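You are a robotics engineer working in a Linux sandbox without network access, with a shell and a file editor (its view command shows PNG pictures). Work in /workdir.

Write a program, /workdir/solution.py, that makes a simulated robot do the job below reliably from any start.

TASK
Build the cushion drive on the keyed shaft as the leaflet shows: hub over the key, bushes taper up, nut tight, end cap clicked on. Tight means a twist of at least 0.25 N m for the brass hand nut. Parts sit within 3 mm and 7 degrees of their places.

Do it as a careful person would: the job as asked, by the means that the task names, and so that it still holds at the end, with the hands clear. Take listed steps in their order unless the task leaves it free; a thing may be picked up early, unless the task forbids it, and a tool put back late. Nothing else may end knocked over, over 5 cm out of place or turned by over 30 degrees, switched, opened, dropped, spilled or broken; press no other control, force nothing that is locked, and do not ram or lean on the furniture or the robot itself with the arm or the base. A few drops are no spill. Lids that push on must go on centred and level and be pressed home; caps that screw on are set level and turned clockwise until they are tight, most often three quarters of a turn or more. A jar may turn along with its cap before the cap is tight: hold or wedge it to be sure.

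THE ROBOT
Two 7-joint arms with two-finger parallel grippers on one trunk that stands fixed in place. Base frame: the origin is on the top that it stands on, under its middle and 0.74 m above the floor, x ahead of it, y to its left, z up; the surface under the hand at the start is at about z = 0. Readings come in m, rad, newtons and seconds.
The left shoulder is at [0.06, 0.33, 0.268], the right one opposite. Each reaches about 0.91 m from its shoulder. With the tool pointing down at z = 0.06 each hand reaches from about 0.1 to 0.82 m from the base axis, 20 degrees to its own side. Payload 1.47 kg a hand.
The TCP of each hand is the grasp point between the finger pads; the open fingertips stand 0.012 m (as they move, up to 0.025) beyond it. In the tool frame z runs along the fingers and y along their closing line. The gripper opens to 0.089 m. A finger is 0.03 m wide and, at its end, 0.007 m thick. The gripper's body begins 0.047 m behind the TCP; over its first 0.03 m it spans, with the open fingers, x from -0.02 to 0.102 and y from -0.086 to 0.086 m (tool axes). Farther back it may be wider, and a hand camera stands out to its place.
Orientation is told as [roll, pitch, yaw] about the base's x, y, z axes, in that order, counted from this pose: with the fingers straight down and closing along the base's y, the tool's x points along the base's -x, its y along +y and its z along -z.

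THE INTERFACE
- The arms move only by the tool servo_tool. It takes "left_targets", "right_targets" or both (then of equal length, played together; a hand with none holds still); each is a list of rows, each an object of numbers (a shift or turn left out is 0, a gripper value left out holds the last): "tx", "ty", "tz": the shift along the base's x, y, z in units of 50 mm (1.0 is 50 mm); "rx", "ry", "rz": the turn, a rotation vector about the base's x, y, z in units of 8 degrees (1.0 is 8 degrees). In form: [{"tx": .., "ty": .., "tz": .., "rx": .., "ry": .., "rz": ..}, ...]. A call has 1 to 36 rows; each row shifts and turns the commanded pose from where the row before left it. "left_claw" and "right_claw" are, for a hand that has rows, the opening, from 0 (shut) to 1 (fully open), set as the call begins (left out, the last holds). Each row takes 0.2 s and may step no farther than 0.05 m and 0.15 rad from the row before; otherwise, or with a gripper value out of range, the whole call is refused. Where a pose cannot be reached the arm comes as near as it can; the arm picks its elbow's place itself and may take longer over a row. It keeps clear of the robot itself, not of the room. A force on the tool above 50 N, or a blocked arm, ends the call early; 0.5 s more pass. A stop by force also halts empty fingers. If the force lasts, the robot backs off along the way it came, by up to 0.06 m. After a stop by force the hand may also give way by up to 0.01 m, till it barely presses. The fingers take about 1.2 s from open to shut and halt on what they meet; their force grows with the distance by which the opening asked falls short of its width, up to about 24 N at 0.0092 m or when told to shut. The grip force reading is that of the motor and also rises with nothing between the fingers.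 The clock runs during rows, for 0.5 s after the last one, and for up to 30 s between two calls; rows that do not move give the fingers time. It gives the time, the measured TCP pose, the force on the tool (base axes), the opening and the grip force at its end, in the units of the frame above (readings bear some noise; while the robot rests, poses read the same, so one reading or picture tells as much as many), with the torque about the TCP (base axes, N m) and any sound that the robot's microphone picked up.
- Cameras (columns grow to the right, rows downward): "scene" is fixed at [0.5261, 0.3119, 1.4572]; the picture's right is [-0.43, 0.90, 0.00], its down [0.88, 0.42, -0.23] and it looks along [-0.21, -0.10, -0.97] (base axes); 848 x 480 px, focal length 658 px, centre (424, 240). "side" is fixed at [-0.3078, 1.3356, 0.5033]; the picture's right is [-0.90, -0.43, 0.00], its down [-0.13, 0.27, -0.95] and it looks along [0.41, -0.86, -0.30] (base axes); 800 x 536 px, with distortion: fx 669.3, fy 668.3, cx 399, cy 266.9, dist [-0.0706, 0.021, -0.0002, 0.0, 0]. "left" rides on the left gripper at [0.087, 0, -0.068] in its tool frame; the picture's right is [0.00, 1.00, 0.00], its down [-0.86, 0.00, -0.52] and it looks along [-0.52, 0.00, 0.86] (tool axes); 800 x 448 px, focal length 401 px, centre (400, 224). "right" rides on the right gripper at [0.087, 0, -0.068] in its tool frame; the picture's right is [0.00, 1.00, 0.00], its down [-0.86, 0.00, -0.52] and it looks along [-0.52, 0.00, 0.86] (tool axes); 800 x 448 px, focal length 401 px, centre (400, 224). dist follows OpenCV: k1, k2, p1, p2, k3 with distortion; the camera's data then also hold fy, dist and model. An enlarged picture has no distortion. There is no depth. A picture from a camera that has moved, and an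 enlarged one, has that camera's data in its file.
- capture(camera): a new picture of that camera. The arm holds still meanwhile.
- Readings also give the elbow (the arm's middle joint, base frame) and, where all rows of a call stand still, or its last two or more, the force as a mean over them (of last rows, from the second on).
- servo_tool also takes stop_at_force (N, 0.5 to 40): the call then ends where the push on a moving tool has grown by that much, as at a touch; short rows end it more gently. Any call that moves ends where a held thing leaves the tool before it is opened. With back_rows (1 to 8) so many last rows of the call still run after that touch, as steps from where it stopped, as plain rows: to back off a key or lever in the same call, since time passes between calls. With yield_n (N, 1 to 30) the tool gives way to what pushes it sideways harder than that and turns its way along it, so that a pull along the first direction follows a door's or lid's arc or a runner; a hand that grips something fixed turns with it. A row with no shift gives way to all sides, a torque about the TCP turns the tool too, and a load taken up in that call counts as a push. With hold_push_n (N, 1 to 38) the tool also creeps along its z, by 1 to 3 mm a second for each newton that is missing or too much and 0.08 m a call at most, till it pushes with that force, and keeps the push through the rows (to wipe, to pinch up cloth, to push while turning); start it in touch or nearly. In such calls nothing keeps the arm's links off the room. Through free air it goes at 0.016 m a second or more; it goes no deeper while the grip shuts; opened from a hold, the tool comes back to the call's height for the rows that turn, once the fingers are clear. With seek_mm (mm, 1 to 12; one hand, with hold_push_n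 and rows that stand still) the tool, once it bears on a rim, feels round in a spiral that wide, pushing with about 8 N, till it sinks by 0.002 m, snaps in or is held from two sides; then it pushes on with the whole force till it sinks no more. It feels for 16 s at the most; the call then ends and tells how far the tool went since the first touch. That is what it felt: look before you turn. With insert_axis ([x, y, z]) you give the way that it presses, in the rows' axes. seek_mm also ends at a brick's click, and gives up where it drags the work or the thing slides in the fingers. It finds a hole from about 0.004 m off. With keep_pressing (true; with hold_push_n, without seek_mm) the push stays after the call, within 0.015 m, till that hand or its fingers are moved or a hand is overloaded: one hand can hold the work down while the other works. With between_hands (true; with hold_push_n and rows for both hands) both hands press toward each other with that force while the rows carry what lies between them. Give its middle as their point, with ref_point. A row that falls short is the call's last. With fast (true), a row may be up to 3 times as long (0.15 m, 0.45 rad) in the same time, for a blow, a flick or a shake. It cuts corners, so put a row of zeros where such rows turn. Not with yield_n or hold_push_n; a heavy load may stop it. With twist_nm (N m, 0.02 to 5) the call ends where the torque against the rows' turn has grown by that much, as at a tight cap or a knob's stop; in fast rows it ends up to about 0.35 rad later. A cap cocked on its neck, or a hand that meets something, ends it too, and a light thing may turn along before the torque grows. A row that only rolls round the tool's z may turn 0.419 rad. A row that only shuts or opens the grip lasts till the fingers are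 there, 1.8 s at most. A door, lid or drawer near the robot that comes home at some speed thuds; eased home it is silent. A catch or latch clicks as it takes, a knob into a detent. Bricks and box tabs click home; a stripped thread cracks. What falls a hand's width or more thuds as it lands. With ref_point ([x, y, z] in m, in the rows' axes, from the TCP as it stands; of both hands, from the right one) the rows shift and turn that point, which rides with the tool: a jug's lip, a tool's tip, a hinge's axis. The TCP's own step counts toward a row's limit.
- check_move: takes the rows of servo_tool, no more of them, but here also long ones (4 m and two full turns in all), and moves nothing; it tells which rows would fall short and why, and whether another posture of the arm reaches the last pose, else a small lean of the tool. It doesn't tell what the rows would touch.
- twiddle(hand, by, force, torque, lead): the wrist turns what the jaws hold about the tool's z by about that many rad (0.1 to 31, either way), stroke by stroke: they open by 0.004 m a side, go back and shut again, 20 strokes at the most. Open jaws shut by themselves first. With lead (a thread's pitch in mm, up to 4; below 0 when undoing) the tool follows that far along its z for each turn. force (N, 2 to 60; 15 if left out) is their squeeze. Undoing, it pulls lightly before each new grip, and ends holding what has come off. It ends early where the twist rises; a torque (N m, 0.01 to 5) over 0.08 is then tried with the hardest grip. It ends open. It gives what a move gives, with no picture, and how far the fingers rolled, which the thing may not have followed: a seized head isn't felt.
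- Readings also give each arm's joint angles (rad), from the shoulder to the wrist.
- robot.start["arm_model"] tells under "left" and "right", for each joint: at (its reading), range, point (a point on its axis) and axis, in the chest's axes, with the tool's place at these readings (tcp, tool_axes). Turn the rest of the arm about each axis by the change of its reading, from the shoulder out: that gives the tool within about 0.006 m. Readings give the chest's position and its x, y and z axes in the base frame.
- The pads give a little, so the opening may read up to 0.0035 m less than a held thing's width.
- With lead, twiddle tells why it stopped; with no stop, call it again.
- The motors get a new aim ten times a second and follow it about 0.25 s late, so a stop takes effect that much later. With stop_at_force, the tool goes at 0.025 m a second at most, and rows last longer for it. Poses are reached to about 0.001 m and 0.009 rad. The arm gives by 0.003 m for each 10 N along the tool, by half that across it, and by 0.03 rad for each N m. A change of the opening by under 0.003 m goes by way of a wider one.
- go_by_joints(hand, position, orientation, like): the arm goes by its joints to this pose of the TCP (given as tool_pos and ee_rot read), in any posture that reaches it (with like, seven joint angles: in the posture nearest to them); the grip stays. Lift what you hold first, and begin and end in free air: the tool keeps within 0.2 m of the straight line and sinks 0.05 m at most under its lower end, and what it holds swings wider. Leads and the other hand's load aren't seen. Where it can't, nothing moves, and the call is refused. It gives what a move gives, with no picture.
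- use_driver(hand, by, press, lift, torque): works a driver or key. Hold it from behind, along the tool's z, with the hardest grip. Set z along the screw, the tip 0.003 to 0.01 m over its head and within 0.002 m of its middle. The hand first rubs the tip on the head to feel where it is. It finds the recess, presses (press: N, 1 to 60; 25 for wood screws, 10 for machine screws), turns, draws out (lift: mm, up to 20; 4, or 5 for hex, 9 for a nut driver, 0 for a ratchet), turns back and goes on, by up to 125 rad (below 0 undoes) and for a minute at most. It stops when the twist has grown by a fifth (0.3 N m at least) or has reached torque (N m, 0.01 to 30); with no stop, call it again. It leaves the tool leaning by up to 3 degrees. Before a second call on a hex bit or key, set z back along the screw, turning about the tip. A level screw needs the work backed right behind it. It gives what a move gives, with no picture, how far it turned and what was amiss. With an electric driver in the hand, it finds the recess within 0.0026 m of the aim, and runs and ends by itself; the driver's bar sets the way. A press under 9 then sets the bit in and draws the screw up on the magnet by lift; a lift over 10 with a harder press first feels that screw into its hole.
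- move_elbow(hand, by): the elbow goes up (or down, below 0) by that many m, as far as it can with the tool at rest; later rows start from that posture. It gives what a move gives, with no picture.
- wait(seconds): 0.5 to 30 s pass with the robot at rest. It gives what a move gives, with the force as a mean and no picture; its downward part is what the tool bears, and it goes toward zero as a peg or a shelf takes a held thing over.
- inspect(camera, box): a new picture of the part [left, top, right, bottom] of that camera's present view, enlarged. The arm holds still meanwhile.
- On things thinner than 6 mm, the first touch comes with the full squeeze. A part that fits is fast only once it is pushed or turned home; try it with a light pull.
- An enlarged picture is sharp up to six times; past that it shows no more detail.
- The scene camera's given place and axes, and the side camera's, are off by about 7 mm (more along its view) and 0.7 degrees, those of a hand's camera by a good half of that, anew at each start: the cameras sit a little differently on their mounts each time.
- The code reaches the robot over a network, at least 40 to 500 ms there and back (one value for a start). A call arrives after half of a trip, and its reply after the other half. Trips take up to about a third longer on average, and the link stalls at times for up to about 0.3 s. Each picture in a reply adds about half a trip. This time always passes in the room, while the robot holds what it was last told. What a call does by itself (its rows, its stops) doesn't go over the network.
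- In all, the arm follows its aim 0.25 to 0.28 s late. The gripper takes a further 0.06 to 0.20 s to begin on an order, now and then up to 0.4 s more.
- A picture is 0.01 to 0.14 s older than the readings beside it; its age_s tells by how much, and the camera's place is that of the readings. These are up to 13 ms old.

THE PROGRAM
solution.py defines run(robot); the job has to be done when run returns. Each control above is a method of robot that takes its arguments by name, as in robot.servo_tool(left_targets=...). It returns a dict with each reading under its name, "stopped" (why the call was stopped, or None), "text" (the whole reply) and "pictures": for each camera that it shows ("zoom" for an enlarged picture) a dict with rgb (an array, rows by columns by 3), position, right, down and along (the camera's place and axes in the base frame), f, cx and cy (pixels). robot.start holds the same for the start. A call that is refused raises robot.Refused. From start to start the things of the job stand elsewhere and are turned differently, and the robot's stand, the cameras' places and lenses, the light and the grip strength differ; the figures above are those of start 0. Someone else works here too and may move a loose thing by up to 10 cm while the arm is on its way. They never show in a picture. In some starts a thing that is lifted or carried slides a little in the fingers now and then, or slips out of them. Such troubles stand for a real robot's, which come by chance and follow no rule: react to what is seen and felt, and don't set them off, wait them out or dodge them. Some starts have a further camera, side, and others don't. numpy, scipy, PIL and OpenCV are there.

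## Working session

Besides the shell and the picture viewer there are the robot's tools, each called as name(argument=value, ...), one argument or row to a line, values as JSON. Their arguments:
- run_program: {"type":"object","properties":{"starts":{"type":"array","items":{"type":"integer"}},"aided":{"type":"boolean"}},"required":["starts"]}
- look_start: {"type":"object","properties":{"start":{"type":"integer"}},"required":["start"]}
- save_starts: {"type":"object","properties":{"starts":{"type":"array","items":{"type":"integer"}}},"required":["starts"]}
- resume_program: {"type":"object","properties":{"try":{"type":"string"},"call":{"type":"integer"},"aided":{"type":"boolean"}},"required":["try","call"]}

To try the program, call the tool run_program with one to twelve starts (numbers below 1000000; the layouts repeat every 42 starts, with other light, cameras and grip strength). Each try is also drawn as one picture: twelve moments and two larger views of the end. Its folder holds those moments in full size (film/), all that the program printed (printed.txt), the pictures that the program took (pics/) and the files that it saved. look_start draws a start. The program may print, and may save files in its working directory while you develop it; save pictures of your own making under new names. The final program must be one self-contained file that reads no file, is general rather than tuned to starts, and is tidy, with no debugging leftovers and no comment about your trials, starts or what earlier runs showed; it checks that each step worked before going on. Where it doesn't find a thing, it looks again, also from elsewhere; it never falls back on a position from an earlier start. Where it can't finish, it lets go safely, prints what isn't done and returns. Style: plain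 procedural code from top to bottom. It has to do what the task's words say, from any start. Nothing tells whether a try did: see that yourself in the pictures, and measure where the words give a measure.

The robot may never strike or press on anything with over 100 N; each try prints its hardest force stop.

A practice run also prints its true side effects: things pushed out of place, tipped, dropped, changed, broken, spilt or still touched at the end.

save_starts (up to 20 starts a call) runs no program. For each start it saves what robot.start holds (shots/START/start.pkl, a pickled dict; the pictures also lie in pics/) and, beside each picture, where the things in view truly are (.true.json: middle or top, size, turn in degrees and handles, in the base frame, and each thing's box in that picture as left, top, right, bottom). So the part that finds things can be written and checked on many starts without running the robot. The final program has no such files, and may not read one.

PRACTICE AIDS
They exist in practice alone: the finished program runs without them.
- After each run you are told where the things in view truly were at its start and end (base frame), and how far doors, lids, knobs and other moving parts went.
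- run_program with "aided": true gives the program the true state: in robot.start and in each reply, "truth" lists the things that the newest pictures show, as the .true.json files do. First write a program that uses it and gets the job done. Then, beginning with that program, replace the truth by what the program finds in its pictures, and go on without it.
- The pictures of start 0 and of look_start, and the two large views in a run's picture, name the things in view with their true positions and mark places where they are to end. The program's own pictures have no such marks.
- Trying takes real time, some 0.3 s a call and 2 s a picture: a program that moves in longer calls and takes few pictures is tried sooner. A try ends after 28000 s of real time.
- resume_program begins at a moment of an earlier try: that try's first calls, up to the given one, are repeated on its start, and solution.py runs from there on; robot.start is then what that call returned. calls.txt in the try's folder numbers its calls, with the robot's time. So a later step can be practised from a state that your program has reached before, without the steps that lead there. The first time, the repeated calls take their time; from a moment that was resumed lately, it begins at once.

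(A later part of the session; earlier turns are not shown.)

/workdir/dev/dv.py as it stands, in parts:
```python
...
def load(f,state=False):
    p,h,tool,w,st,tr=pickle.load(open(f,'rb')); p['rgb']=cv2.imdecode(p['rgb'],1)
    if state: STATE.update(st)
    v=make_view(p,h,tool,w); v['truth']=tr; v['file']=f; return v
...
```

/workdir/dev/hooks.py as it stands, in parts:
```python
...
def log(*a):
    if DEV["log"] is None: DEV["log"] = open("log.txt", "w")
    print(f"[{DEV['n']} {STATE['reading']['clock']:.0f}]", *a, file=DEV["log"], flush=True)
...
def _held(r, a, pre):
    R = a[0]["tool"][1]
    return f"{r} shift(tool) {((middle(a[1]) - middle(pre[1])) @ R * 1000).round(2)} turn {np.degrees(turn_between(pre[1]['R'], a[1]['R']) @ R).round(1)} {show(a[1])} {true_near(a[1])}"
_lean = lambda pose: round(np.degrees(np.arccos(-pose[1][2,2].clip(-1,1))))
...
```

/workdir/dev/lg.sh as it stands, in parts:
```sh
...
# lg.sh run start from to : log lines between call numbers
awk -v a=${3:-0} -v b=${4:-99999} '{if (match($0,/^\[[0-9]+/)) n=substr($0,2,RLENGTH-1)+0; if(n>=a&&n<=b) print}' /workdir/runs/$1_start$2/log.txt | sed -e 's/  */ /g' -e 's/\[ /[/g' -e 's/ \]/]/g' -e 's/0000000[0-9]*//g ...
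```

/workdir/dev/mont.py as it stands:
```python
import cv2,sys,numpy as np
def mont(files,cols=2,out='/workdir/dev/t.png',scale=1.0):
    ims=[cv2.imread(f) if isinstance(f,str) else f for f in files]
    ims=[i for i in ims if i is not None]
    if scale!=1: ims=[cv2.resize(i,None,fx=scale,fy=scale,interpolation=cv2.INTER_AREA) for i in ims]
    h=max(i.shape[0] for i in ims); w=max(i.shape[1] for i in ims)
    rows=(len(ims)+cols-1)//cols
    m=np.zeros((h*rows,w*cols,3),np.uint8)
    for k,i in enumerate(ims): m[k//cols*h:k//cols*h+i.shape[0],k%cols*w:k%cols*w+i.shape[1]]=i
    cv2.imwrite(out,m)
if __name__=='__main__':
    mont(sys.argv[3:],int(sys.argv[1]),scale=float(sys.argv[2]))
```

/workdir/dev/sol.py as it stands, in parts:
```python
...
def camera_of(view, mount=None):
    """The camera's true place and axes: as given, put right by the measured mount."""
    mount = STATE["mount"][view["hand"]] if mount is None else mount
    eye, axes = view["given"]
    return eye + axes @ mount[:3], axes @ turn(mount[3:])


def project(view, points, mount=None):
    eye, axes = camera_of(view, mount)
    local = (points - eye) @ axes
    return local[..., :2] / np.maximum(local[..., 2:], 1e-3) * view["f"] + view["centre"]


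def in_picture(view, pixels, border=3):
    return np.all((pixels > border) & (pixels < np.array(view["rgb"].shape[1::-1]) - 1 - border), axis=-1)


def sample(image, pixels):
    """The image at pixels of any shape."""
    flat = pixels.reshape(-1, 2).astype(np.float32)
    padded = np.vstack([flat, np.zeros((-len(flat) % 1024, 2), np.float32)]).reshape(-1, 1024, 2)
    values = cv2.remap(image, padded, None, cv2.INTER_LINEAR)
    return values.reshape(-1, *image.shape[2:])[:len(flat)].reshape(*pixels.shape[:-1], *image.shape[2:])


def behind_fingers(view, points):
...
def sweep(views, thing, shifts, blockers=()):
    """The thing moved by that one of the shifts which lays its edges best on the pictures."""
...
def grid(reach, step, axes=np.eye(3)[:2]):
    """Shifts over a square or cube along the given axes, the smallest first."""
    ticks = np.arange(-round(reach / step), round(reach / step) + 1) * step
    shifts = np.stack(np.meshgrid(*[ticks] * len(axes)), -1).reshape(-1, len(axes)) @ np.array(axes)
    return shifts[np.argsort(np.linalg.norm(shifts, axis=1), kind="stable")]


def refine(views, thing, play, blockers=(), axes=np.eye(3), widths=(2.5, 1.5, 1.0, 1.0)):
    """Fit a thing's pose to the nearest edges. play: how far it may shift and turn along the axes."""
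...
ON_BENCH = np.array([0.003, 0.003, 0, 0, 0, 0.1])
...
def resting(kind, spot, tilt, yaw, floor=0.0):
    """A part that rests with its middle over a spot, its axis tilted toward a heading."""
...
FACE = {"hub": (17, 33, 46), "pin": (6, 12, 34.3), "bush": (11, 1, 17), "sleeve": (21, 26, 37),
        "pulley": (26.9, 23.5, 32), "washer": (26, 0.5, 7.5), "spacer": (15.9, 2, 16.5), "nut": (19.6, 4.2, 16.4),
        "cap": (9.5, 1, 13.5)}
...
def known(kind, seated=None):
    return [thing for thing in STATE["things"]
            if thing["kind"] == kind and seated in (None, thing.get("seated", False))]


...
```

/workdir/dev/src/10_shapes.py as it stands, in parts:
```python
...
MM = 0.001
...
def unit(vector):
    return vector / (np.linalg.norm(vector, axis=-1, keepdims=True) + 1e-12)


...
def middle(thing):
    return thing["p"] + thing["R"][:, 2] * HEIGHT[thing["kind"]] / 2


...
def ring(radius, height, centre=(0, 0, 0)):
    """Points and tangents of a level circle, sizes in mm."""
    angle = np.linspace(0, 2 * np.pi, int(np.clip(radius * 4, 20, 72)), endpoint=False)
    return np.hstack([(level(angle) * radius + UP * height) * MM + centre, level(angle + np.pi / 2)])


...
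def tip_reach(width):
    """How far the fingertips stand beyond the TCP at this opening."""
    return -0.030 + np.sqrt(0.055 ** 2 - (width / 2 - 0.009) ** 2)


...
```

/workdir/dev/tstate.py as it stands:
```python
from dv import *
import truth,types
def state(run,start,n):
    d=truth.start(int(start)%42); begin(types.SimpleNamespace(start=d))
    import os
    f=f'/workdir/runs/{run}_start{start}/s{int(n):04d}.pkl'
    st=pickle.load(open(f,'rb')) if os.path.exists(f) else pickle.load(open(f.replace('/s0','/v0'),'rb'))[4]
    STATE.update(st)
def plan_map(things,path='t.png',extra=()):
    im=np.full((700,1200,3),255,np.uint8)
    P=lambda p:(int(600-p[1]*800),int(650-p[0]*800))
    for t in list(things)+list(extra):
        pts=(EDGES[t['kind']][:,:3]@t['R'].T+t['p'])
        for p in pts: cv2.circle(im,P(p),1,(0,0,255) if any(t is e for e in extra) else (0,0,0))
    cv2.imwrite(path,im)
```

View /workdir/dev/t.png

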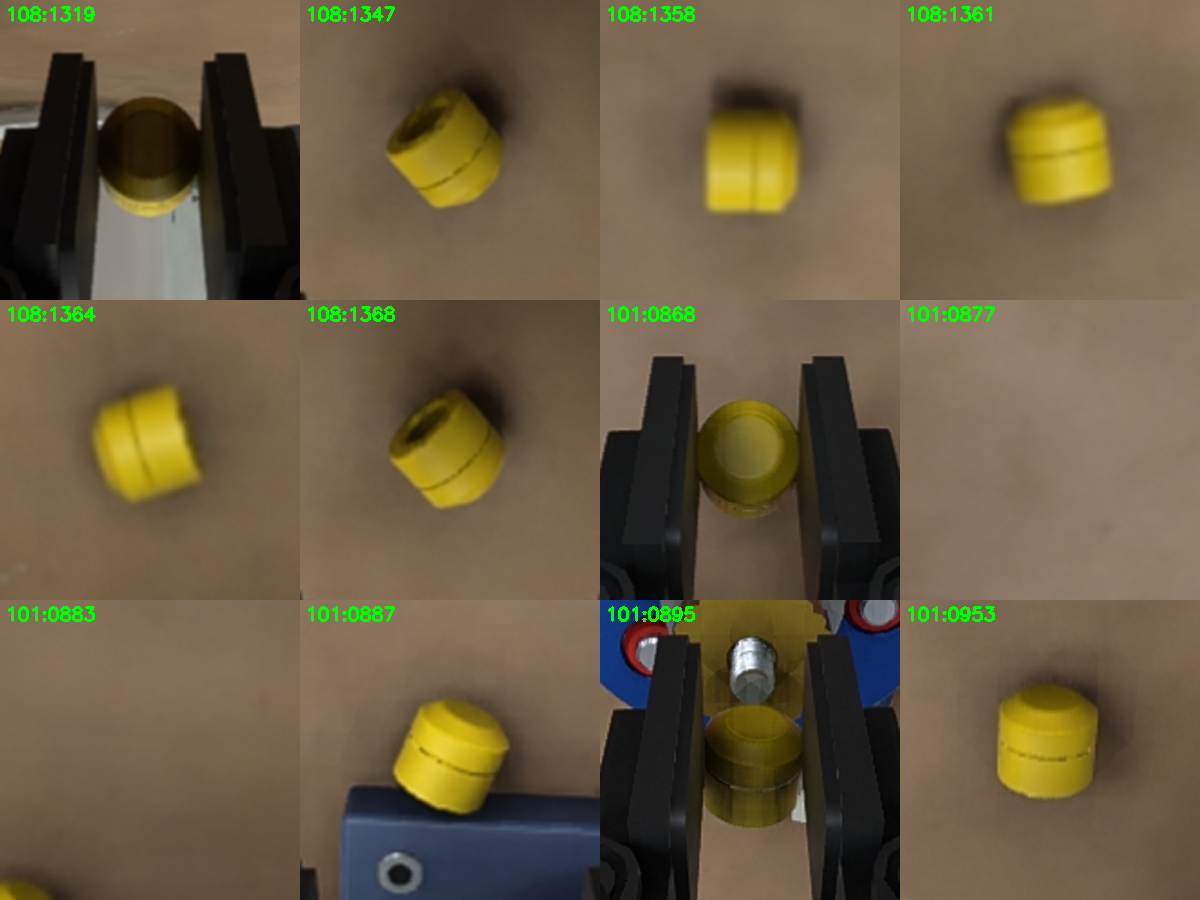

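```bash
cd /workdir/dev; for s in 100 101 102 107 108 109 136; do echo "== $s"; grep -E "CHECKPOINT (nut|bush)|NOTE forget (nut|bush)|measure_held.*False.*(nut|bush)|find_again.*(nut|bush)|draw_out|left the tool" /workdir/runs/028_start$s/log.txt | sed -e 's/  */ /g' -e 's/\[ /[/g' -e 's/ \]/]/g' -e 's/shift(tool)//' -e 's/| true.*tilt/T/' -e 's/<measure_held ...s> False/MH/' -e 's/<find_again [0-9.]*s>/FA/' -e 's/servo_tool stopped: stopped in row//'| awk '/CHECKPOINT/{printf "%s:%s ", substr($1,2), $4; next}{sub(/, .bush.*/,"...");print substr($0,1,105)}'; echo; done
```

```text
== 100
[157 354] <draw_out 0.5s> NOTE pin [292.7 329.6 10.3] tilt 97.0 hd 28 yaw -151.7 m 0.43
345:bush 368:bush [382 802] MH  [-0.92 0.15 7.54] turn [-0. 23.5 0.] bush [340.5 40.4 50.9] tilt 156.3 hd 61 yaw 59.8 m 0.4
[393 824] NOTE forget bush [340. 40. 21.] tilt 180.0 hd 0 yaw 180.0 m 0.40
[405 845] FA ['bush [184.1 324.3 -0.] tilt 0.0 hd -104 yaw 0.0 m 0.72'...
405:bush [432 893] NOTE forget bush [289.5 334.8 11.] tilt 90.0 hd 0 yaw 0.0 m 0.40
[443 909] FA ['bush [151.4 -22.7 -0.] tilt 0.0 hd -102 yaw 0.0 m 0.71'...
443:bush [452 937] FA ['bush [151.4 -22.7 -0.] tilt 0.0 hd -102 yaw 0.0 m 0.71'...
452:bush [459 978] <draw_out 0.7s> NOTE bush [287.7 335.3 11.] tilt 90.0 hd -0 yaw 179.2 m 0.57
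[470 992] FA ['bush [151.4 -22.7 -0.] tilt 0.0 hd -102 yaw 0.0 m 0.71'...
470:bush 490:bush 515:bush 540:bush [555 1156] MH  [6.63 0.13 -6.35] turn [174.6 43.6 0.5] bush [340. 276.1 111.5] tilt 179.7 hd 46 yaw 30.8 
[558 1164] MH  [-6.26 0.41 7.77] turn [0. 4.9 -0.] bush [333.1 38.1 39.7] tilt 175.1 hd 13 yaw 1.0 m 0.37
566:bush 589:bush 614:bush 636:bush 659:bush 783:nut 805:nut [857 1736] NOTE forget nut [462.9 244.5 19.8] tilt 90.0 hd -134 yaw 46.9 m 0.41
[868 1754] FA ['nut [463.6 244.9 19.8] tilt 90.0 hd -135 yaw -137.9 m 0.52']
868:nut [885 1793] FA ['nut [463.4 244.9 19.8] tilt 90.0 hd -135 yaw -136.6 m 0.52']
885:nut 907:nut 
== 101
269:bush 292:bush [309 680] MH  [-2.47 0.6 7.2] turn [-0.1 23.3 0.6] bush [159.3 -39.6 47.9] tilt 156.9 hd -89 yaw -90.5 m 
[320 706] NOTE forget bush [160. -20. 21.] tilt 180.0 hd 0 yaw 180.0 m 0.40
[332 730] FA ['bush [171.5 58.5 -0.] tilt 0.0 hd 43 yaw -0.0 m 0.73'...
332:bush [359 785] NOTE forget bush [249.6 138.5 11.] tilt 90.0 hd -20 yaw -19.9 m 0.40
[370 803] FA ['bush [171.5 58.5 -0.] tilt 0.0 hd 43 yaw -0.0 m 0.73'...
370:bush 388:bush 411:bush 432:bush [446 943] MH  [-0.06 -0.16 2.04] turn [148.4 -100. -2.6] bush [337.9 70. 102.6] tilt 178.1 hd -8 yaw 34.2
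456:bush [471 1014] MH  [-8.38 -0.06 5.11] turn [0. 9.6 -0.1] bush [159.7 21.1 47.1] tilt 99.7 hd -90 yaw 173.9 m 
[474 1023] MH  [7.95 -0.07 1.19] turn [0. 13.2 0.] bush [155.9 21.5 59.8] tilt 166.4 hd 164 yaw -137.1 m 
484:bush 504:bush 524:bush [543 1156] MH  [-0.72 0.16 2.77] turn [-179.2 -11.9 6.2] bush [261.5 71.8 101.2] tilt 176.0 hd 0 yaw -3.9
553:bush 573:bush 703:nut [724 1548] NOTE forget nut [160. -28.2 19.8] tilt 90.0 hd 90 yaw 90.0 m 0.40
[735 1565] FA ['nut [159.8 -26.9 19.8] tilt 90.0 hd 90 yaw -90.3 m 0.44']
735:nut [744 1590]  4 (right hand): the held thing left the tool []
[757 1611] FA ['nut [159.1 -13.8 19.8] tilt 90.0 hd 90 yaw -90.0 m 0.47']
757:nut 774:nut [785 1673]  10 (right hand): the held thing left the tool []
[798 1699] FA ['nut [205.6 25.3 0.] tilt 0.0 hd 42 yaw -0.0 m 0.76']
798:nut [870 1978]  1 (left hand): the held thing left the tool []

== 102
283:bush [305 486] FA ['bush [455.9 -112.7 -0.] tilt 0.0 hd 23 yaw -0.0 m 0.72'...
305:bush [333 532] NOTE forget bush [220.8 99.9 11.] tilt 90.0 hd -70 yaw -70.0 m 0.40
[344 547] FA ['bush [455.9 -112.7 -0.] tilt 0.0 hd 23 yaw -0.0 m 0.72'...
344:bush 367:bush 394:bush 417:bush 440:bush 465:bush 600:nut 623:nut [693 1179] NOTE forget nut [161.6 -25. 19.8] tilt 90.0 hd 90 yaw -91.0 m 0.46
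[704 1193] FA ['nut [161.5 -24.9 19.8] tilt 90.0 hd 90 yaw -89.2 m 0.47']
704:nut 724:nut 
== 107

== 108
[172 389]  1 (left hand): the held thing left the tool []
295:bush 315:bush [329 687] MH  [-3.23 0.39 5.] turn [-0. 9.7 0.2] bush [300.3 -61. 48.1] tilt 170.3 hd -74 yaw -75.1 m 0.5
[340 712] NOTE forget bush [240. 100. 21.] tilt 180.0 hd 0 yaw 180.0 m 0.40
[351 733] FA ['bush [499.2 332.2 0.] tilt 0.0 hd 4 yaw 0.0 m 0.72'...
351:bush [363 761] MH  [-2.08 -0.2 2.56] turn [0. 22.4 -0.2] bush [246.3 114.4 38.8] tilt 67.4 hd 0 yaw -74.2 m 0.
373:bush 395:bush [413 848] MH  [0.27 -0.06 1.82] turn [-178.7 -19.1 3.3] bush [336.5 270.2 102.5] tilt 178.0 hd 37 yaw 38.
420:bush [434 916] MH  [-0.01 0.27 5.47] turn [-0. 22.6 0.2] bush [244. 94.7 43.8] tilt 112.4 hd 135 yaw 49.8 m 0.
444:bush 467:bush 490:bush 512:bush 535:bush [556 1158] MH  [5.37 -0.02 -4.59] turn [-178.2 24.7 -0.4] bush [267.7 267.9 109.7] tilt 179.6 hd 121 yaw 
[605 1243] FA ['bush [238.2 82.9 0.] tilt 0.0 hd -138 yaw -0.0 m 0.70']
605:bush [617 1270] MH  [6.17 -0.1 -6.04] turn [27.6 176.4 0.4] bush [261.5 278.1 110.8] tilt 178.8 hd -65 yaw 39.
[620 1278] MH  [-6.69 0.07 8.63] turn [-0. 7. 0.] bush [240. 72.1 40.1] tilt 173.1 hd 90 yaw 9.0 m 0.32 T
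630:bush [644 1346] MH  [-0.19 0.42 4.99] turn [-0. 22.7 0.1] bush [244.6 95.3 43.2] tilt 113.0 hd 135 yaw 49.8 m 
653:bush [674 1427] MH  [-0.16 0.14 1.84] turn [-178. 26.3 -0.6] bush [264.8 272. 103.7] tilt 179.3 hd 129 yaw -51
682:bush [703 1512] MH  [-0.56 -0.11 5.79] turn [0. 22.8 -0.1] bush [244.2 75.6 43.4] tilt 112.8 hd 136 yaw 63.0 m
712:bush [730 1569] MH  [0.06 0.18 1.79] turn [-31.9 -174.2 0.9] bush [265.2 273.1 102.4] tilt 177.2 hd 122 yaw 40
740:bush [753 1641] MH  [5.55 0.23 -1.56] turn [-0. 22.4 0.1] bush [250. 88.4 47.2] tilt 112.2 hd 135 yaw 49.5 m 0
763:bush [781 1700] MH  [5.26 -0.27 -5.34] turn [32.1 176.2 0.3] bush [262.1 277.5 110.2] tilt 179.1 hd -60 yaw 40
[784 1708] MH  [-5.05 0.09 7.06] turn [-0. 4.7 0.] bush [240.2 73.5 42.1] tilt 175.3 hd 88 yaw 10.4 m 0.3
794:bush [807 1775] MH  [-0.75 -0.01 6.84] turn [-0. 23.1 0.] bush [244. 95. 43.7] tilt 113.2 hd 135 yaw 50.0 m 0.
814:bush [835 1852] MH  [5.46 0.13 -4.79] turn [-178.2 25. -0.5] bush [268.8 267.3 109.5] tilt 179.2 hd 112 yaw -5
[892 1946] FA ['bush [237.8 82.5 0.] tilt 0.0 hd -96 yaw 0.0 m 0.70']
892:bush [904 1976] MH  [5.57 0.04 -5.08] turn [29.6 176.5 0.2] bush [261.4 277.6 110.6] tilt 179.0 hd -49 yaw 39.
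[907 1985] MH  [-5.58 -0.37 7.15] turn [-0. 5.8 0.] bush [240.2 73.4 41.8] tilt 174.2 hd 91 yaw 9.7 m 0.3
916:bush [930 2055] MH  [0.53 0.28 5.13] turn [-0. 22.3 0.1] bush [244. 94.6 43.7] tilt 112.5 hd 135 yaw 50.2 m 0.
[931 2060]  7 (left hand): the held thing left the tool []
[944 2080] FA ['bush [227.3 126.9 11.] tilt 90.0 hd -60 yaw -60.4 m 0.62']
944:bush [981 2150]  13 (left hand): the held thing left the tool []
[1083 2348]  22 (left hand): the held thing left the tool []
1119:nut [1138 2470] MH  [-0.76 -0.04 1.17] turn [0. 8.9 -0.2] nut [326.7 53.8 51.] tilt 81.4 hd 135 yaw 49.1 m 0.
1149:nut [1170 2533] NOTE forget nut [320. 60. 16.4] tilt 180.0 hd 0 yaw 180.0 m 0.40
[1182 2556] FA ['nut [319.6 59.9 -0.] tilt 0.0 hd -30 yaw 0.0 m 0.75']
1182:nut 1210:nut [1234 2665] FA ['nut [342.2 35.2 0.] tilt 0.0 hd 118 yaw 0.0 m 0.78']
1234:nut [1243 2684]  3 (left hand): the held thing left the tool []
[1256 2704] FA ['nut [364. 31.3 0.] tilt 0.0 hd 51 yaw 0.0 m 0.76']
1256:nut 
== 109
269:bush 294:bush [316 540] NOTE forget bush [160. -60. 21.] tilt 180.0 hd 0 yaw 180.0 m 0.40
[327 554] FA ['bush [191.2 -129.8 -0.] tilt 0.0 hd 33 yaw -0.0 m 0.71'...
327:bush [352 608] NOTE forget bush [270. 35.4 11.] tilt 90.0 hd 180 yaw 180.0 m 0.40
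[363 620] FA ['bush [191.2 -129.8 -0.] tilt 0.0 hd 33 yaw -0.0 m 0.71'...
363:bush [372 648] FA ['bush [191.2 -129.8 -0.] tilt 0.0 hd 33 yaw -0.0 m 0.71'...
372:bush [406 788] MH  [2.8 0.19 7.73] turn [-0.6 -30.2 -2.1] bush [159.6 27.6 37.1] tilt 120.4 hd -88 yaw 89.6 m 
416:bush [429 827] MH  [-1.73 0.05 4.85] turn [-0. 11.8 0.2] bush [334.3 -29.9 81.5] tilt 11.6 hd -149 yaw -150.0 
486:bush [500 1048] MH  [3.22 -0.27 -2.75] turn [-138.1 -114.6 0.9] bush [301.4 -3.7 108.] tilt 179.2 hd 51 yaw 20
[503 1053] MH  [-2.64 -0.37 4.57] turn [-0. 3.7 0.1] bush [317.6 97.1 45.1] tilt 176.3 hd 73 yaw 35.1 m 0
513:bush [526 1122] MH  [0.28 0.44 5.26] turn [-0.1 22.6 0.3] bush [160.1 11.9 44.1] tilt 112.5 hd 90 yaw -169.5 m
535:bush 555:bush 578:bush 603:bush 625:bush [648 1326] MH  [4.24 -0.45 -4.56] turn [136.2 -117.6 -0.1] bush [262.2 -22.8 109.7] tilt 179.9 hd 119 yaw
[651 1331] MH  [-4.6 0.21 6.5] turn [-0. 5. 0.] bush [163.4 -23.3 40.4] tilt 175.0 hd 135 yaw -4.0 m 0.33
661:bush [677 1388] MH  [-6.83 0.21 9.23] turn [0.1 14.1 -0.4] bush [163. -15.2 31.] tilt 76.0 hd -135 yaw 126.3 m
687:bush [703 1424] FA ['bush [167.4 -12.6 11.] tilt 90.0 hd -135 yaw -135.0 m 0.40'...
703:bush 730:bush 754:bush 895:nut [918 1788] FA ['nut [334.2 -209.6 0.] tilt 0.0 hd -32 yaw 0.0 m 0.77']
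918:nut [1062 2179]  20 (left hand): the held thing left the tool []

== 136
[195 544] <draw_out 1.0s> NOTE pin [366.6 -238.9 10.3] tilt 97.0 hd 14 yaw -166.1 m 0.33
346:bush 369:bush [386 950] MH  [-1.78 0.41 6.06] turn [-0. 11.5 0.4] bush [341.2 81.2 49.2] tilt 168.4 hd 62 yaw 59.9 m 0.
[396 967] NOTE forget bush [340. 80. 21.] tilt 180.0 hd 0 yaw 180.0 m 0.40
[408 990] FA ['bush [615.7 -320.5 -0.] tilt 0.0 hd -68 yaw 0.0 m 0.75'...
408:bush [432 1042] NOTE forget bush [227.5 -197.7 11.] tilt 90.0 hd -25 yaw -25.0 m 0.40
[443 1060] FA ['bush [615.7 -320.5 -0.] tilt 0.0 hd -68 yaw 0.0 m 0.75'...
443:bush 462:bush 484:bush [498 1158] MH  [5.12 -0.03 -4.88] turn [-159. 84.1 -0.2] bush [351.7 -209.4 109.7] tilt 180.0 hd 68 yaw -
[555 1246] FA ['bush [615.7 -320.5 -0.] tilt 0.0 hd -68 yaw 0.0 m 0.75'...
555:bush [568 1266] MH  [6.3 -0.12 -5.85] turn [-26.8 177.3 -0.1] bush [352.2 -210.7 110.8] tilt 179.3 hd 105 yaw 
[619 1346] FA ['bush [615.7 -320.5 -0.] tilt 0.0 hd -68 yaw 0.0 m 0.75'...
619:bush 639:bush 662:bush 684:bush [697 1513] MH  [5.42 -0.06 -5.4] turn [-144.4 107.3 -0.3] bush [271.8 -186.4 109.] tilt 179.6 hd -13 yaw 
[700 1524] MH  [-5.38 0.13 6.86] turn [0. 4.8 -0.] bush [402.1 -305.4 41.8] tilt 175.2 hd 104 yaw -38.2 m
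707:bush 726:bush 857:nut [882 1925] NOTE forget nut [174.2 -125.8 19.8] tilt 90.0 hd 45 yaw 45.0 m 0.40
[893 1943] FA ['nut [176.5 -124.2 19.8] tilt 90.0 hd 46 yaw -131.8 m 0.49']
893:nut 909:nut 
```

```bash
cd /workdir/dev; cat > tgrip2.py <<'E'
from dv import *
import re
rows=[]
for d in sorted(glob.glob('/workdir/runs/02[2-8]_start*')):
    try: L=open(d+'/log.txt').read().split('\n')
    except: continue
    fresh=False
    for l in L:
        if 'CHECKPOINT' in l: fresh=True
        if '<measure_held' in l and fresh:
            fresh=False; n=int(l[1:].split()[0])
            try: p,h,tool,w,st,tr=pickle.load(open(f'{d}/v{n:04d}.pkl','rb'))
            except Exception as e: continue
            part=st['held'].get(h)
            if not part or part.get('endwise'): continue
            m=re.search(r'shift\(tool\) \[(.*?)\] turn \[(.*?)\]',l); sh,tu=[np.array(x.split(),float) for x in m.groups()]
            r,lo,hi=np.array(FACE[part['kind']])*MM
            pts=(part['p']+np.linspace(lo,hi,60)[:,None]*part['R'][:,2]-tool[0])@tool[1]
            x=pts[:,0]*1000; dep=(tip_reach(2*r)-pts[:,2])*1000
            ok=(abs(x)<15)&(dep>0)
            pitch=np.degrees(np.arctan2(part['R'][:,2]@tool[1][:,0],-part['R'][:,2]@tool[1][:,2]))
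            rows.append((part['kind'],round(pitch/10)*10,round(ok.mean()*(hi-lo)*1000),x[ok][[0,-1]].round(),dep[ok][[0,-1]].round(),round(tu[1]) if abs(tu[0])<20 else 999,sh[[0,2]].round(),d[-12:],n))
pickle.dump(rows,open('grips.pkl','wb'))
for r in sorted(rows,key=lambda r:(r[0],r[1],r[2])):
    if r[0] in('bush','cap','nut','spacer') and abs(r[1])>=20: print(*r)
E
python3 tgrip2.py
```

```text
bush -120 9 [ 7. -1.] [5. 0.] 12 [-2.  6.] 028_start136 386
bush -120 10 [ 7. -2.] [5. 0.] 24 [-1.  8.] 028_start100 382
bush -120 10 [8. 0.] [5. 0.] 23 [-2.  7.] 028_start101 309
bush -120 10 [-0. -9.] [5. 0.] 10 [-8.  5.] 028_start101 471
bush -120 10 [ 1. -8.] [5. 0.] 23 [-0.  5.] 028_start108 434
bush -120 10 [-1. -9.] [5. 0.] 23 [0. 5.] 028_start109 526
bush -120 11 [ 0. -9.] [6. 0.] 0 [-1.  0.] 028_start100 582
bush -120 11 [ 8. -2.] [6. 0.] 10 [-3.  5.] 028_start108 329
bush -120 11 [ 1. -9.] [5. 0.] 23 [-1.  6.] 028_start108 703
bush -120 11 [ 1. -8.] [6. 0.] 22 [ 6. -2.] 028_start108 753
bush -120 11 [ 1. -9.] [6. 0.] 23 [-1.  7.] 028_start108 807
bush -120 11 [ -0. -10.] [6. 0.] 22 [1. 5.] 028_start108 930
bush -120 12 [  0. -10.] [6. 0.] 0 [-1. -0.] 028_start101 566
bush -120 13 [  0. -11.] [7. 0.] 23 [-0.  5.] 028_start108 644
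bush -120 13 [  1. -10.] [6. 0.] 0 [-2. -0.] 028_start136 720
bush -60 7 [ 2. -4.] [0. 3.] 0 [-1.  0.] 028_start101 586
bush -60 8 [ 4. -3.] [0. 4.] 0 [-1.  0.] 028_start136 741
bush -30 6 [ 1. -2.] [0. 5.] 0 [-0.  0.] 028_start108 308
bush -30 7 [ -7. -11.] [0. 7.] 12 [-2.  5.] 028_start109 429
bush -30 8 [ -7. -11.] [0. 7.] 0 [-1.  0.] /025_start70 501
bush -30 9 [-5. -9.] [0. 8.] 0 [-1. -0.] 028_start100 506
bush -20 11 [9. 5.] [ 0. 10.] 0 [0. 0.] /027_start90 237
bush -20 11 [8. 4.] [ 0. 11.] 0 [-0.  0.] /027_start93 278
bush 50 9 [-6.  1.] [0. 6.] 0 [0. 0.] 028_start100 418
bush 50 9 [-7.  0.] [0. 6.] 0 [-2. -0.] 028_start101 285
bush 60 7 [-9. -3.] [0. 4.] 0 [1. 0.] 028_start102 319
bush 60 8 [-3.  4.] [0. 4.] 0 [-0.  0.] 028_start101 382
bush 60 8 [-9. -2.] [0. 4.] 22 [-2.  3.] 028_start108 363
bush 60 8 [-10.  -3.] [0. 4.] 0 [-4.  1.] 028_start109 339
bush 60 9 [-3.  4.] [0. 5.] 0 [0. 0.] 028_start100 674
bush 60 9 [-9. -2.] [0. 4.] 0 [1. 0.] 028_start101 345
bush 60 9 [-4.  4.] [0. 4.] 0 [-1. -0.] 028_start102 357
bush 60 9 [-5.  3.] [0. 5.] 0 [2. 0.] 028_start109 744
bush 60 9 [-5.  3.] [0. 5.] 0 [-1.  0.] 028_start109 780
bush 60 9 [-9. -2.] [0. 4.] 0 [-2. -0.] 028_start136 422
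bush 60 9 [-4.  4.] [0. 4.] 0 [1. 0.] 028_start136 456
bush 60 10 [-5.  3.] [0. 5.] 0 [-1.  0.] 028_start108 959
bush 60 10 [-11.  -2.] [0. 5.] 0 [2. 0.] 028_start109 289
bush 60 13 [-13.  -2.] [0. 6.] 0 [-2. -0.] 028_start100 361
bush 60 13 [-12.  -1.] [0. 6.] 0 [1. 0.] 028_start136 362
bush 90 15 [-15.   0.] [1. 1.] 0 [0. 0.] 028_start100 483
bush 90 15 [ 0. 15.] [1. 1.] -30 [3. 8.] 028_start109 406
bush 90 16 [-1. 15.] [1. 1.] 0 [-0.  0.] 028_start109 723
bush 150 9 [-5. -1.] [8. 0.] 14 [-7.  9.] 028_start109 677
bush 150 10 [-12.  -7.] [9. 0.] 0 [-2.  0.] 028_start109 309
cap -120 6 [6. 1.] [3. 0.] 24 [-3.  6.] 028_start100 997
cap -120 7 [-2. -9.] [4. 0.] 11 [-5.  5.] 028_start102 1125
cap -120 7 [-2. -8.] [4. 0.] 23 [-3.  8.] 028_start109 1061
cap -120 8 [-2. -8.] [4. 0.] 8 [-3.  3.] 028_start100 1221
cap -120 8 [-2. -8.] [4. 0.] 11 [-4.  5.] 028_start102 1069
cap -120 9 [-1. -9.] [4. 0.] 7 [-3.  3.] 028_start100 1032
cap -120 9 [ -2. -10.] [5. 0.] 7 [-3.  3.] 028_start100 1055
cap -120 9 [-2. -9.] [4. 0.] 7 [-3.  3.] 028_start100 1114
cap -120 9 [ -2. -10.] [4. 0.] 7 [-3.  3.] 028_start100 1142
cap -120 9 [-2. -9.] [4. 0.] 22 [-1.  7.] 028_start102 916
cap -120 9 [ -3. -10.] [4. 0.] 22 [-3.  7.] 028_start109 1034
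cap -120 10 [ -3. -11.] [5. 0.] 7 [-2.  3.] 028_start100 1085
cap -120 10 [ -2. -11.] [5. 0.] 7 [-3.  3.] 028_start100 1170
cap -120 10 [ -2. -11.] [5. 0.] 6 [-4.  3.] 028_start100 1198
cap -120 10 [ -2. -11.] [5. 0.] 7 [-3.  3.] 028_start100 1280
cap -120 10 [ -2. -11.] [5. 0.] 9 [-3.  5.] 028_start102 947
cap -120 10 [ -2. -10.] [5. 0.] 10 [-5.  5.] 028_start102 1096
cap -120 11 [ -3. -13.] [6. 0.] 18 [-1.  4.] 028_start100 1251
cap -120 11 [ -1. -11.] [5. 0.] 10 [-4.  5.] 028_start102 859
cap -30 4 [-0. -2.] [0. 3.] 0 [-0. -0.] 028_start109 984
cap -30 5 [ 0. -2.] [0. 4.] 0 [-1. -0.] 028_start102 803
cap -30 7 [ -7. -10.] [0. 6.] -6 [-0.  2.] 028_start102 984
cap 60 7 [-10.  -3.] [0. 4.] 10 [-2.  4.] 028_start100 972
cap 60 8 [-11.  -4.] [0. 4.] 18 [-3.  3.] 028_start136 971
cap 60 9 [-11.  -3.] [0. 4.] 10 [-3.  4.] 028_start108 1316
cap 60 10 [-12.  -4.] [0. 5.] 19 [-2.  5.] 028_start101 865
cap 90 12 [-6.  6.] [1. 1.] 0 [0. 0.] 028_start102 1012
cap 150 8 [-11.  -7.] [6. 0.] 0 [1. 0.] 028_start102 826
cap 150 8 [-10.  -6.] [7. 0.] 0 [-0. -0.] 028_start109 1004
nut -120 8 [ -8. -15.] [4. 0.] 0 [-0. -0.] 028_start108 1203
nut -120 12 [ -3. -14.] [7. 1.] 0 [2. 0.] 028_start108 1164
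nut -20 8 [ 0. -2.] [0. 7.] 0 [1. 0.] /027_start93 519
nut 50 12 [-7.  2.] [0. 8.] 0 [2. 0.] 028_start100 900
nut 60 10 [-14.  -5.] [0. 5.] 0 [-1. -0.] 028_start102 616
nut 60 10 [-13.  -5.] [0. 5.] 9 [-1.  1.] 028_start108 1138
nut 60 11 [-15.  -5.] [1. 6.] 0 [-1. -0.] 028_start100 799
nut 60 11 [-15.  -5.] [1. 6.] 0 [-1. -0.] 028_start101 717
nut 60 11 [-7.  3.] [0. 5.] 0 [ 1. -0.] 028_start136 905
nut 60 12 [-11.  -0.] [0. 6.] 4 [3. 0.] 028_start101 769
nut 60 12 [-12.  -1.] [0. 6.] 0 [ 2. -0.] 028_start102 717
nut 60 12 [-15.  -5.] [1. 6.] 0 [-2. -0.] 028_start136 877
```

```bash
cd /workdir/dev; python3 - <<'E'
import pickle,numpy as np,collections
rows=pickle.load(open('grips.pkl','rb'))
G=collections.defaultdict(list)
for r in rows:
    if r[0] not in('bush','cap','nut','spacer') or abs(r[1])<20: G[(r[0],r[1],int(r[4].max()//3*3))].append(r[5])
for k in sorted(G): print(k,len(G[k]),[x for x in G[k] if abs(x)>2])
E
```

```text
('bush', -10, 9) 5 [-5, -6]
('bush', -10, 12) 2 [-4, -10]
('bush', 0, 9) 1 []
('bush', 0, 12) 71 [999, 999, 999, 999, 999, 999, 999, 999, 999, 999, 999, 999, 999, 999, 999, 999]
('bush', 10, 6) 1 []
('cap', 0, 6) 2 []
('cap', 0, 9) 15 [3, 3, 3, 3, 28, -4]
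('cap', 10, 3) 1 [10]
('hub', -30, 9) 1 [-3]
('hub', -20, 12) 5 [10]
('hub', -10, 9) 3 []
('hub', 0, 9) 6 []
('hub', 0, 12) 1 []
('hub', 0, 15) 1 []
('nut', 0, 9) 2 []
('nut', 0, 12) 10 []
('pin', -50, 6) 3 []
('pin', -40, 6) 2 []
('pin', -40, 9) 1 []
('pin', -20, 12) 4 []
('pin', -10, 9) 1 []
('pin', -10, 12) 4 []
('pin', 0, 12) 50 []
('pin', 0, 15) 12 []
('pin', 10, 15) 1 [5]
('pin', 20, 12) 5 []
('pin', 60, 3) 4 []
('pin', 60, 6) 3 []
('pin', 100, 0) 1 []
('pulley', -30, 6) 1 []
('pulley', -20, 6) 1 []
('pulley', -10, 6) 3 []
('pulley', 0, 6) 7 []
('sleeve', -10, 6) 1 []
('sleeve', -10, 9) 4 []
('sleeve', 0, 9) 7 []
('spacer', -10, 9) 2 []
('spacer', 0, 6) 1 []
('spacer', 0, 9) 4 []
('spacer', 0, 12) 6 []
('washer', -30, 3) 1 []
('washer', 0, 3) 9 []
('washer', 0, 6) 1 []
('washer', 20, 3) 1 []
```

```bash
cd /workdir/dev; cat tflip2.py; cat > tends.py <<'E'
from dv import *
# crops of bushes standing on the bench, either way up (truth)
ims={0:[],180:[]}; items=[]
for f in sorted(glob.glob('/workdir/runs/028_start*/v*.pkl')):
    p,h,tool,w,st,tr=pickle.load(open(f,'rb'))
    if not tr or st['held'] or st['step']!='bush': continue
    for x in tr:
        if x['name']=='red rubber bush' and x['centre'][2]<.02:
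            d=np.linalg.norm(np.array(p['position'])-x['centre'])
            items.append((f,np.array(x['centre']),x['tilt'],d))
pickle.dump(items,open('bushes.pkl','wb'))
import collections
print(collections.Counter((round(t/10)*10,d<.22) for f,c,t,d in items))
E
python3 tends.py
```

```text
from tstate import *
import re,collections
R=collections.defaultdict(list)
for d in sorted(glob.glob('/workdir/runs/'+sys.argv[1]+'_start*')):
    try: L=open(d+'/log.txt').read()
    except: continue
    for m in re.finditer(r'\[(\d+) \d+\] <(inspect_part|measure_held|check_seated)[^>]*> (True|False) .*?(bush|nut|cap|sleeve|spacer|washer) \[([^\]]*)\] tilt (\S+) hd (\S+) yaw (\S+) m (\S+)(.*)',L):
        n,tag,ok,kind,p,t,hd,yaw,mm,rest=m.groups()
        if kind not in sys.argv[2].split(','): continue
        try: v=load(f'{d}/v{int(n):04d}.pkl',True)
        except FileNotFoundError: continue
        part=make_thing(kind,np.array(p.split(),float)*MM,turn(UP*np.radians(float(hd)))@turn([0,np.radians(float(t)),0]))
        bl=[t for t in things_near(STATE['things'],part['p']) if t['kind']!=kind or np.linalg.norm(t['p']-part['p'])>.01] if tag!='measure_held' else known('shaft')
        out=[]
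        for q in (part,flipped(part)):
            if tag=='inspect_part': q=polish([v],sweep([v],q,grid(.005,.0005),bl),ON_BENCH,bl)
            elif tag=='check_seated': q=polish([v],q,np.array([.0005,.0005,0,0,0,.05]),bl)
            else:
                q=refine([v],q,np.array([0.001,0.0003,0,0,0,0.02]),bl,v['tool'][1],(4,3,2,1.5,1)); q['merit']=merit([v],q,bl)
            out.append(q['merit'])
        R[kind,tag].append((round(out[0]-out[1],2),round(out[0],2),d[-12:].strip('/'),n,t,re.findall(r'true off.*tilt (\d+)',rest)))
for k in sorted(R):
    a=np.array([r[:2] for r in R[k]]); print(k,len(a),'diff pct 0/10/50/100',np.percentile(a[:,0],[0,10,50,100]).round(2),'m',np.percentile(a[:,1],[0,50]).round(2),[(float(r[0]),r[2][-2:],r[3],r[4]) for r in sorted(R[k])[:3]])
Counter({(0, np.False_): 365, (180, np.False_): 75, (0, np.True_): 70, (90, np.False_): 46, (180, np.True_): 35, (90, np.True_): 31})
```

```bash
cd /workdir/dev; grep -hE "measure_held.*False.*bush" /workdir/runs/028_start*/log.txt | sed -e 's/  */ /g' | grep -oE "tilt [0-9.]+ hd.*" | awk '{print $2, $(NF-2)}' | sort -n | tr '\n' ';'; cat > tends2.py <<'E'
from dv import *
items=pickle.load(open('bushes.pkl','rb')); rng=np.random.default_rng(1); ims=[]
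for want,near in ((0,1),(180,1),(0,0),(180,0)):
    c=[i for i in items if abs(i[2]-want)<5 and (i[3]<.22)==near and i[3]<.36]
    k=0
    for j in rng.permutation(len(c)):
        f,cen,t,d=c[j]; v=load(f,True); px=project(v,cen)
        if not in_picture(v,px,30) or behind_fingers(v,cen): continue
        r=int(.02*v['f']/d)
        im=cv2.resize(cv2.getRectSubPix(v['rgb'][:,:,::-1].copy(),(2*r,2*r),tuple(map(float,px))),(200,200),interpolation=cv2.INTER_CUBIC)
        cv2.putText(im,f'{want} {f[-13:-10]}:{f[-8:-4]}',(3,14),0,.5,(0,255,0),1); ims.append(im); k+=1
        if k==7: break
mont(ims,7,scale=1)
E
python3 tends2.py
```

```text
11.6 90;67.4 91;76.0 90;99.7 90;112.2 90;112.4 90;112.5 90;112.5 90;112.8 90;113.0 90;113.2 90;120.4 90;156.3 180;156.9 179;166.4 171;168.4 180;170.3 180;173.1 178;174.2 179;175.0 180;175.1 180;175.2 180;175.3 179;176.0 180;176.3 179;177.2 179;178.0 180;178.1 179;178.8 180;179.0 180;179.1 180;179.2 179;179.2 180;179.3 179;179.3 180;179.6 180;179.6 180;179.7 180;179.9 180;180.0 180;
```

View /workdir/dev/t.png

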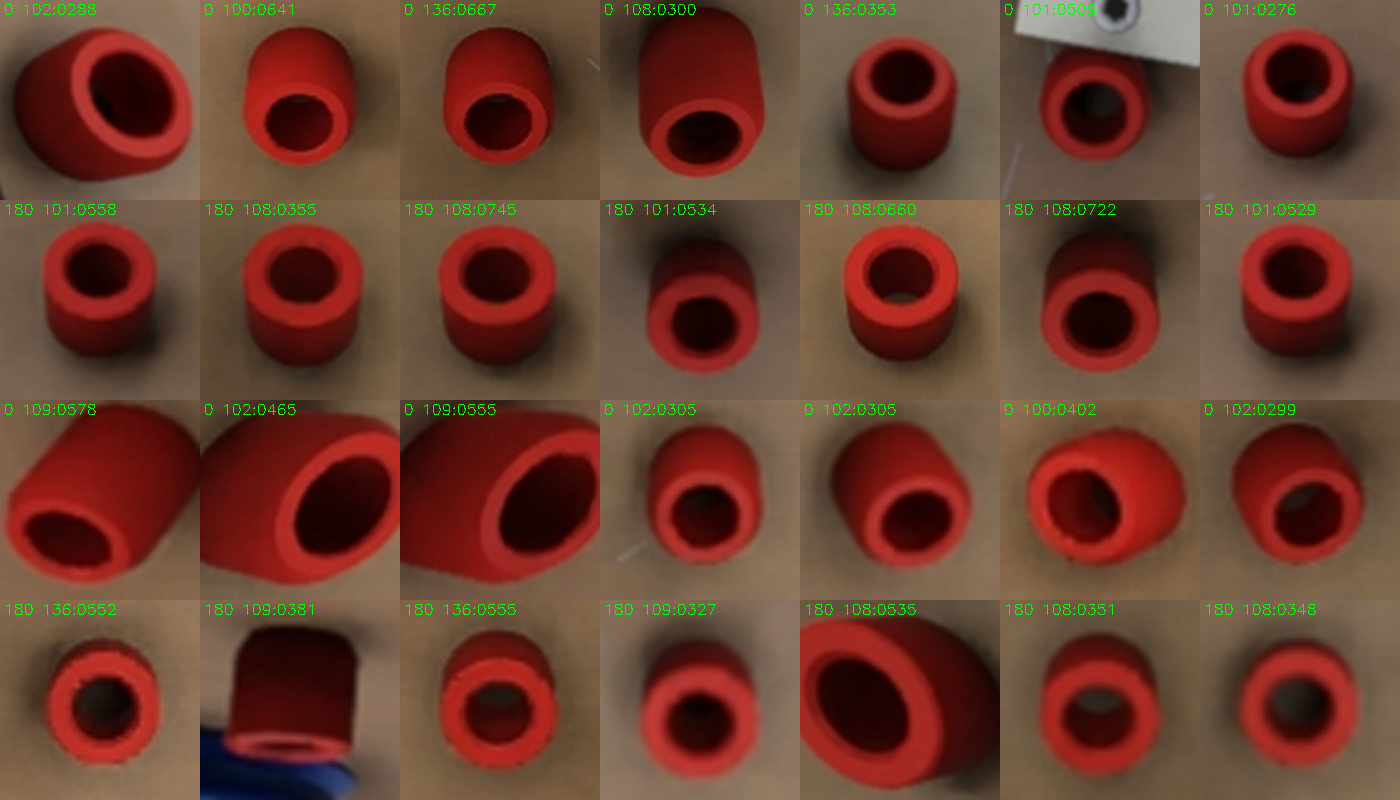

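```bash
cd /workdir/dev; cat > tends3.py <<'E'
from dv import *
items=pickle.load(open('bushes.pkl','rb')); ims=[]
def top(v,c,z,k=12,R=14):
    g=(np.arange(-R*k,R*k)+.5)/k*MM; P=np.stack(np.meshgrid(g,g,[0]),-1)[:,:,0]+[c[0],c[1],z]
    im=sample(v['rgb'],project(v,P))[:,:,::-1].copy()
    rs=np.arange(4,12.6,.5); prof=[np.median(sample(v['rgb'].astype(np.float32),project(v,ring(r,z/MM,c*[1,1,0])[:,:3]))[:,0]) for r in rs]
    return im,np.round(prof).astype(int)
print(np.arange(4,12.6,.5))
for want in (0,180):
    c=sorted([i for i in items if abs(i[2]-want)<5 and i[3]<.22],key=lambda i:i[3]); k=0
    for f,cen,t,d in c:
        v=load(f,True); px=project(v,cen)
        if not in_picture(v,px,60) or behind_fingers(v,cen) or unit(camera_of(v)[0]-cen)[2]<.75: continue
        p=resting('bush',cen,np.radians(want),0); p=refine([v],sweep([v],p,grid(.003,.0003)),ON_BENCH)
        im,prof=top(v,middle(p),.021); print(want,round(d,2),prof); ims.append(im); k+=1
        if k==4: break
print('cap')
for s,n in (('100',1023),('100',1047),('102',848),('102',907)):
    v=load(f'/workdir/runs/028_start{s}/v{n:04d}.pkl',True); p=known('cap')[0]; p=refine([v],sweep([v],p,grid(.005,.0003)),ON_BENCH)
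    im,prof=top(v,middle(p),.0167); print(prof); ims.append(im)
mont(ims,4,scale=1)
E
python3 tends3.py
```

```text
[ 4.   4.5  5.   5.5  6.   6.5  7.   7.5  8.   8.5  9.   9.5 10.  10.5 11.  11.5 12.  12.5]
0 0.17 [ 41  42  44  50  66 106 136 140 140 136 127 107 103 102 102 102 102 100]
0 0.18 [ 25  26  29  37  58 104 143 152 151 146 136 120 117 125 125 126 125 125]
0 0.18 [ 39  40  41  44  61  96 132 136 137 134 123 105  98  96  94  93  92  91]
0 0.18 [ 24  26  30  38  60  95 119 121 122 119 107  98 100 108 108 110 111 111]
180 0.18 [ 32  34  43  58  90 114 151 188 191 190 191 190 185 170 168 159 153 154]
180 0.18 [ 26  28  31  42  69  99 123 147 156 157 157 155 149 137 129 120 115 113]
180 0.18 [ 23  25  30  43  66  94 115 133 143 145 145 143 136 123 117 112 107 106]
180 0.18 [ 26  28  36  44  70 101 135 160 166 166 166 165 158 142 135 125 117 119]
cap
[ 58  58  74 114 134 157 167 167 167 167 163 120  88  86  87  86  87  86]
[ 45  49  77 109 151 181 193 191 191 192 184 136 100  99  99  99  98 100]
[ 98 104 130 167 208 234 246 246 246 248 237 189 144 138 139 141 141 140]
[ 83  88 106 143 163 184 192 193 193 191 179 147 112  98  97  98  98  97]
```

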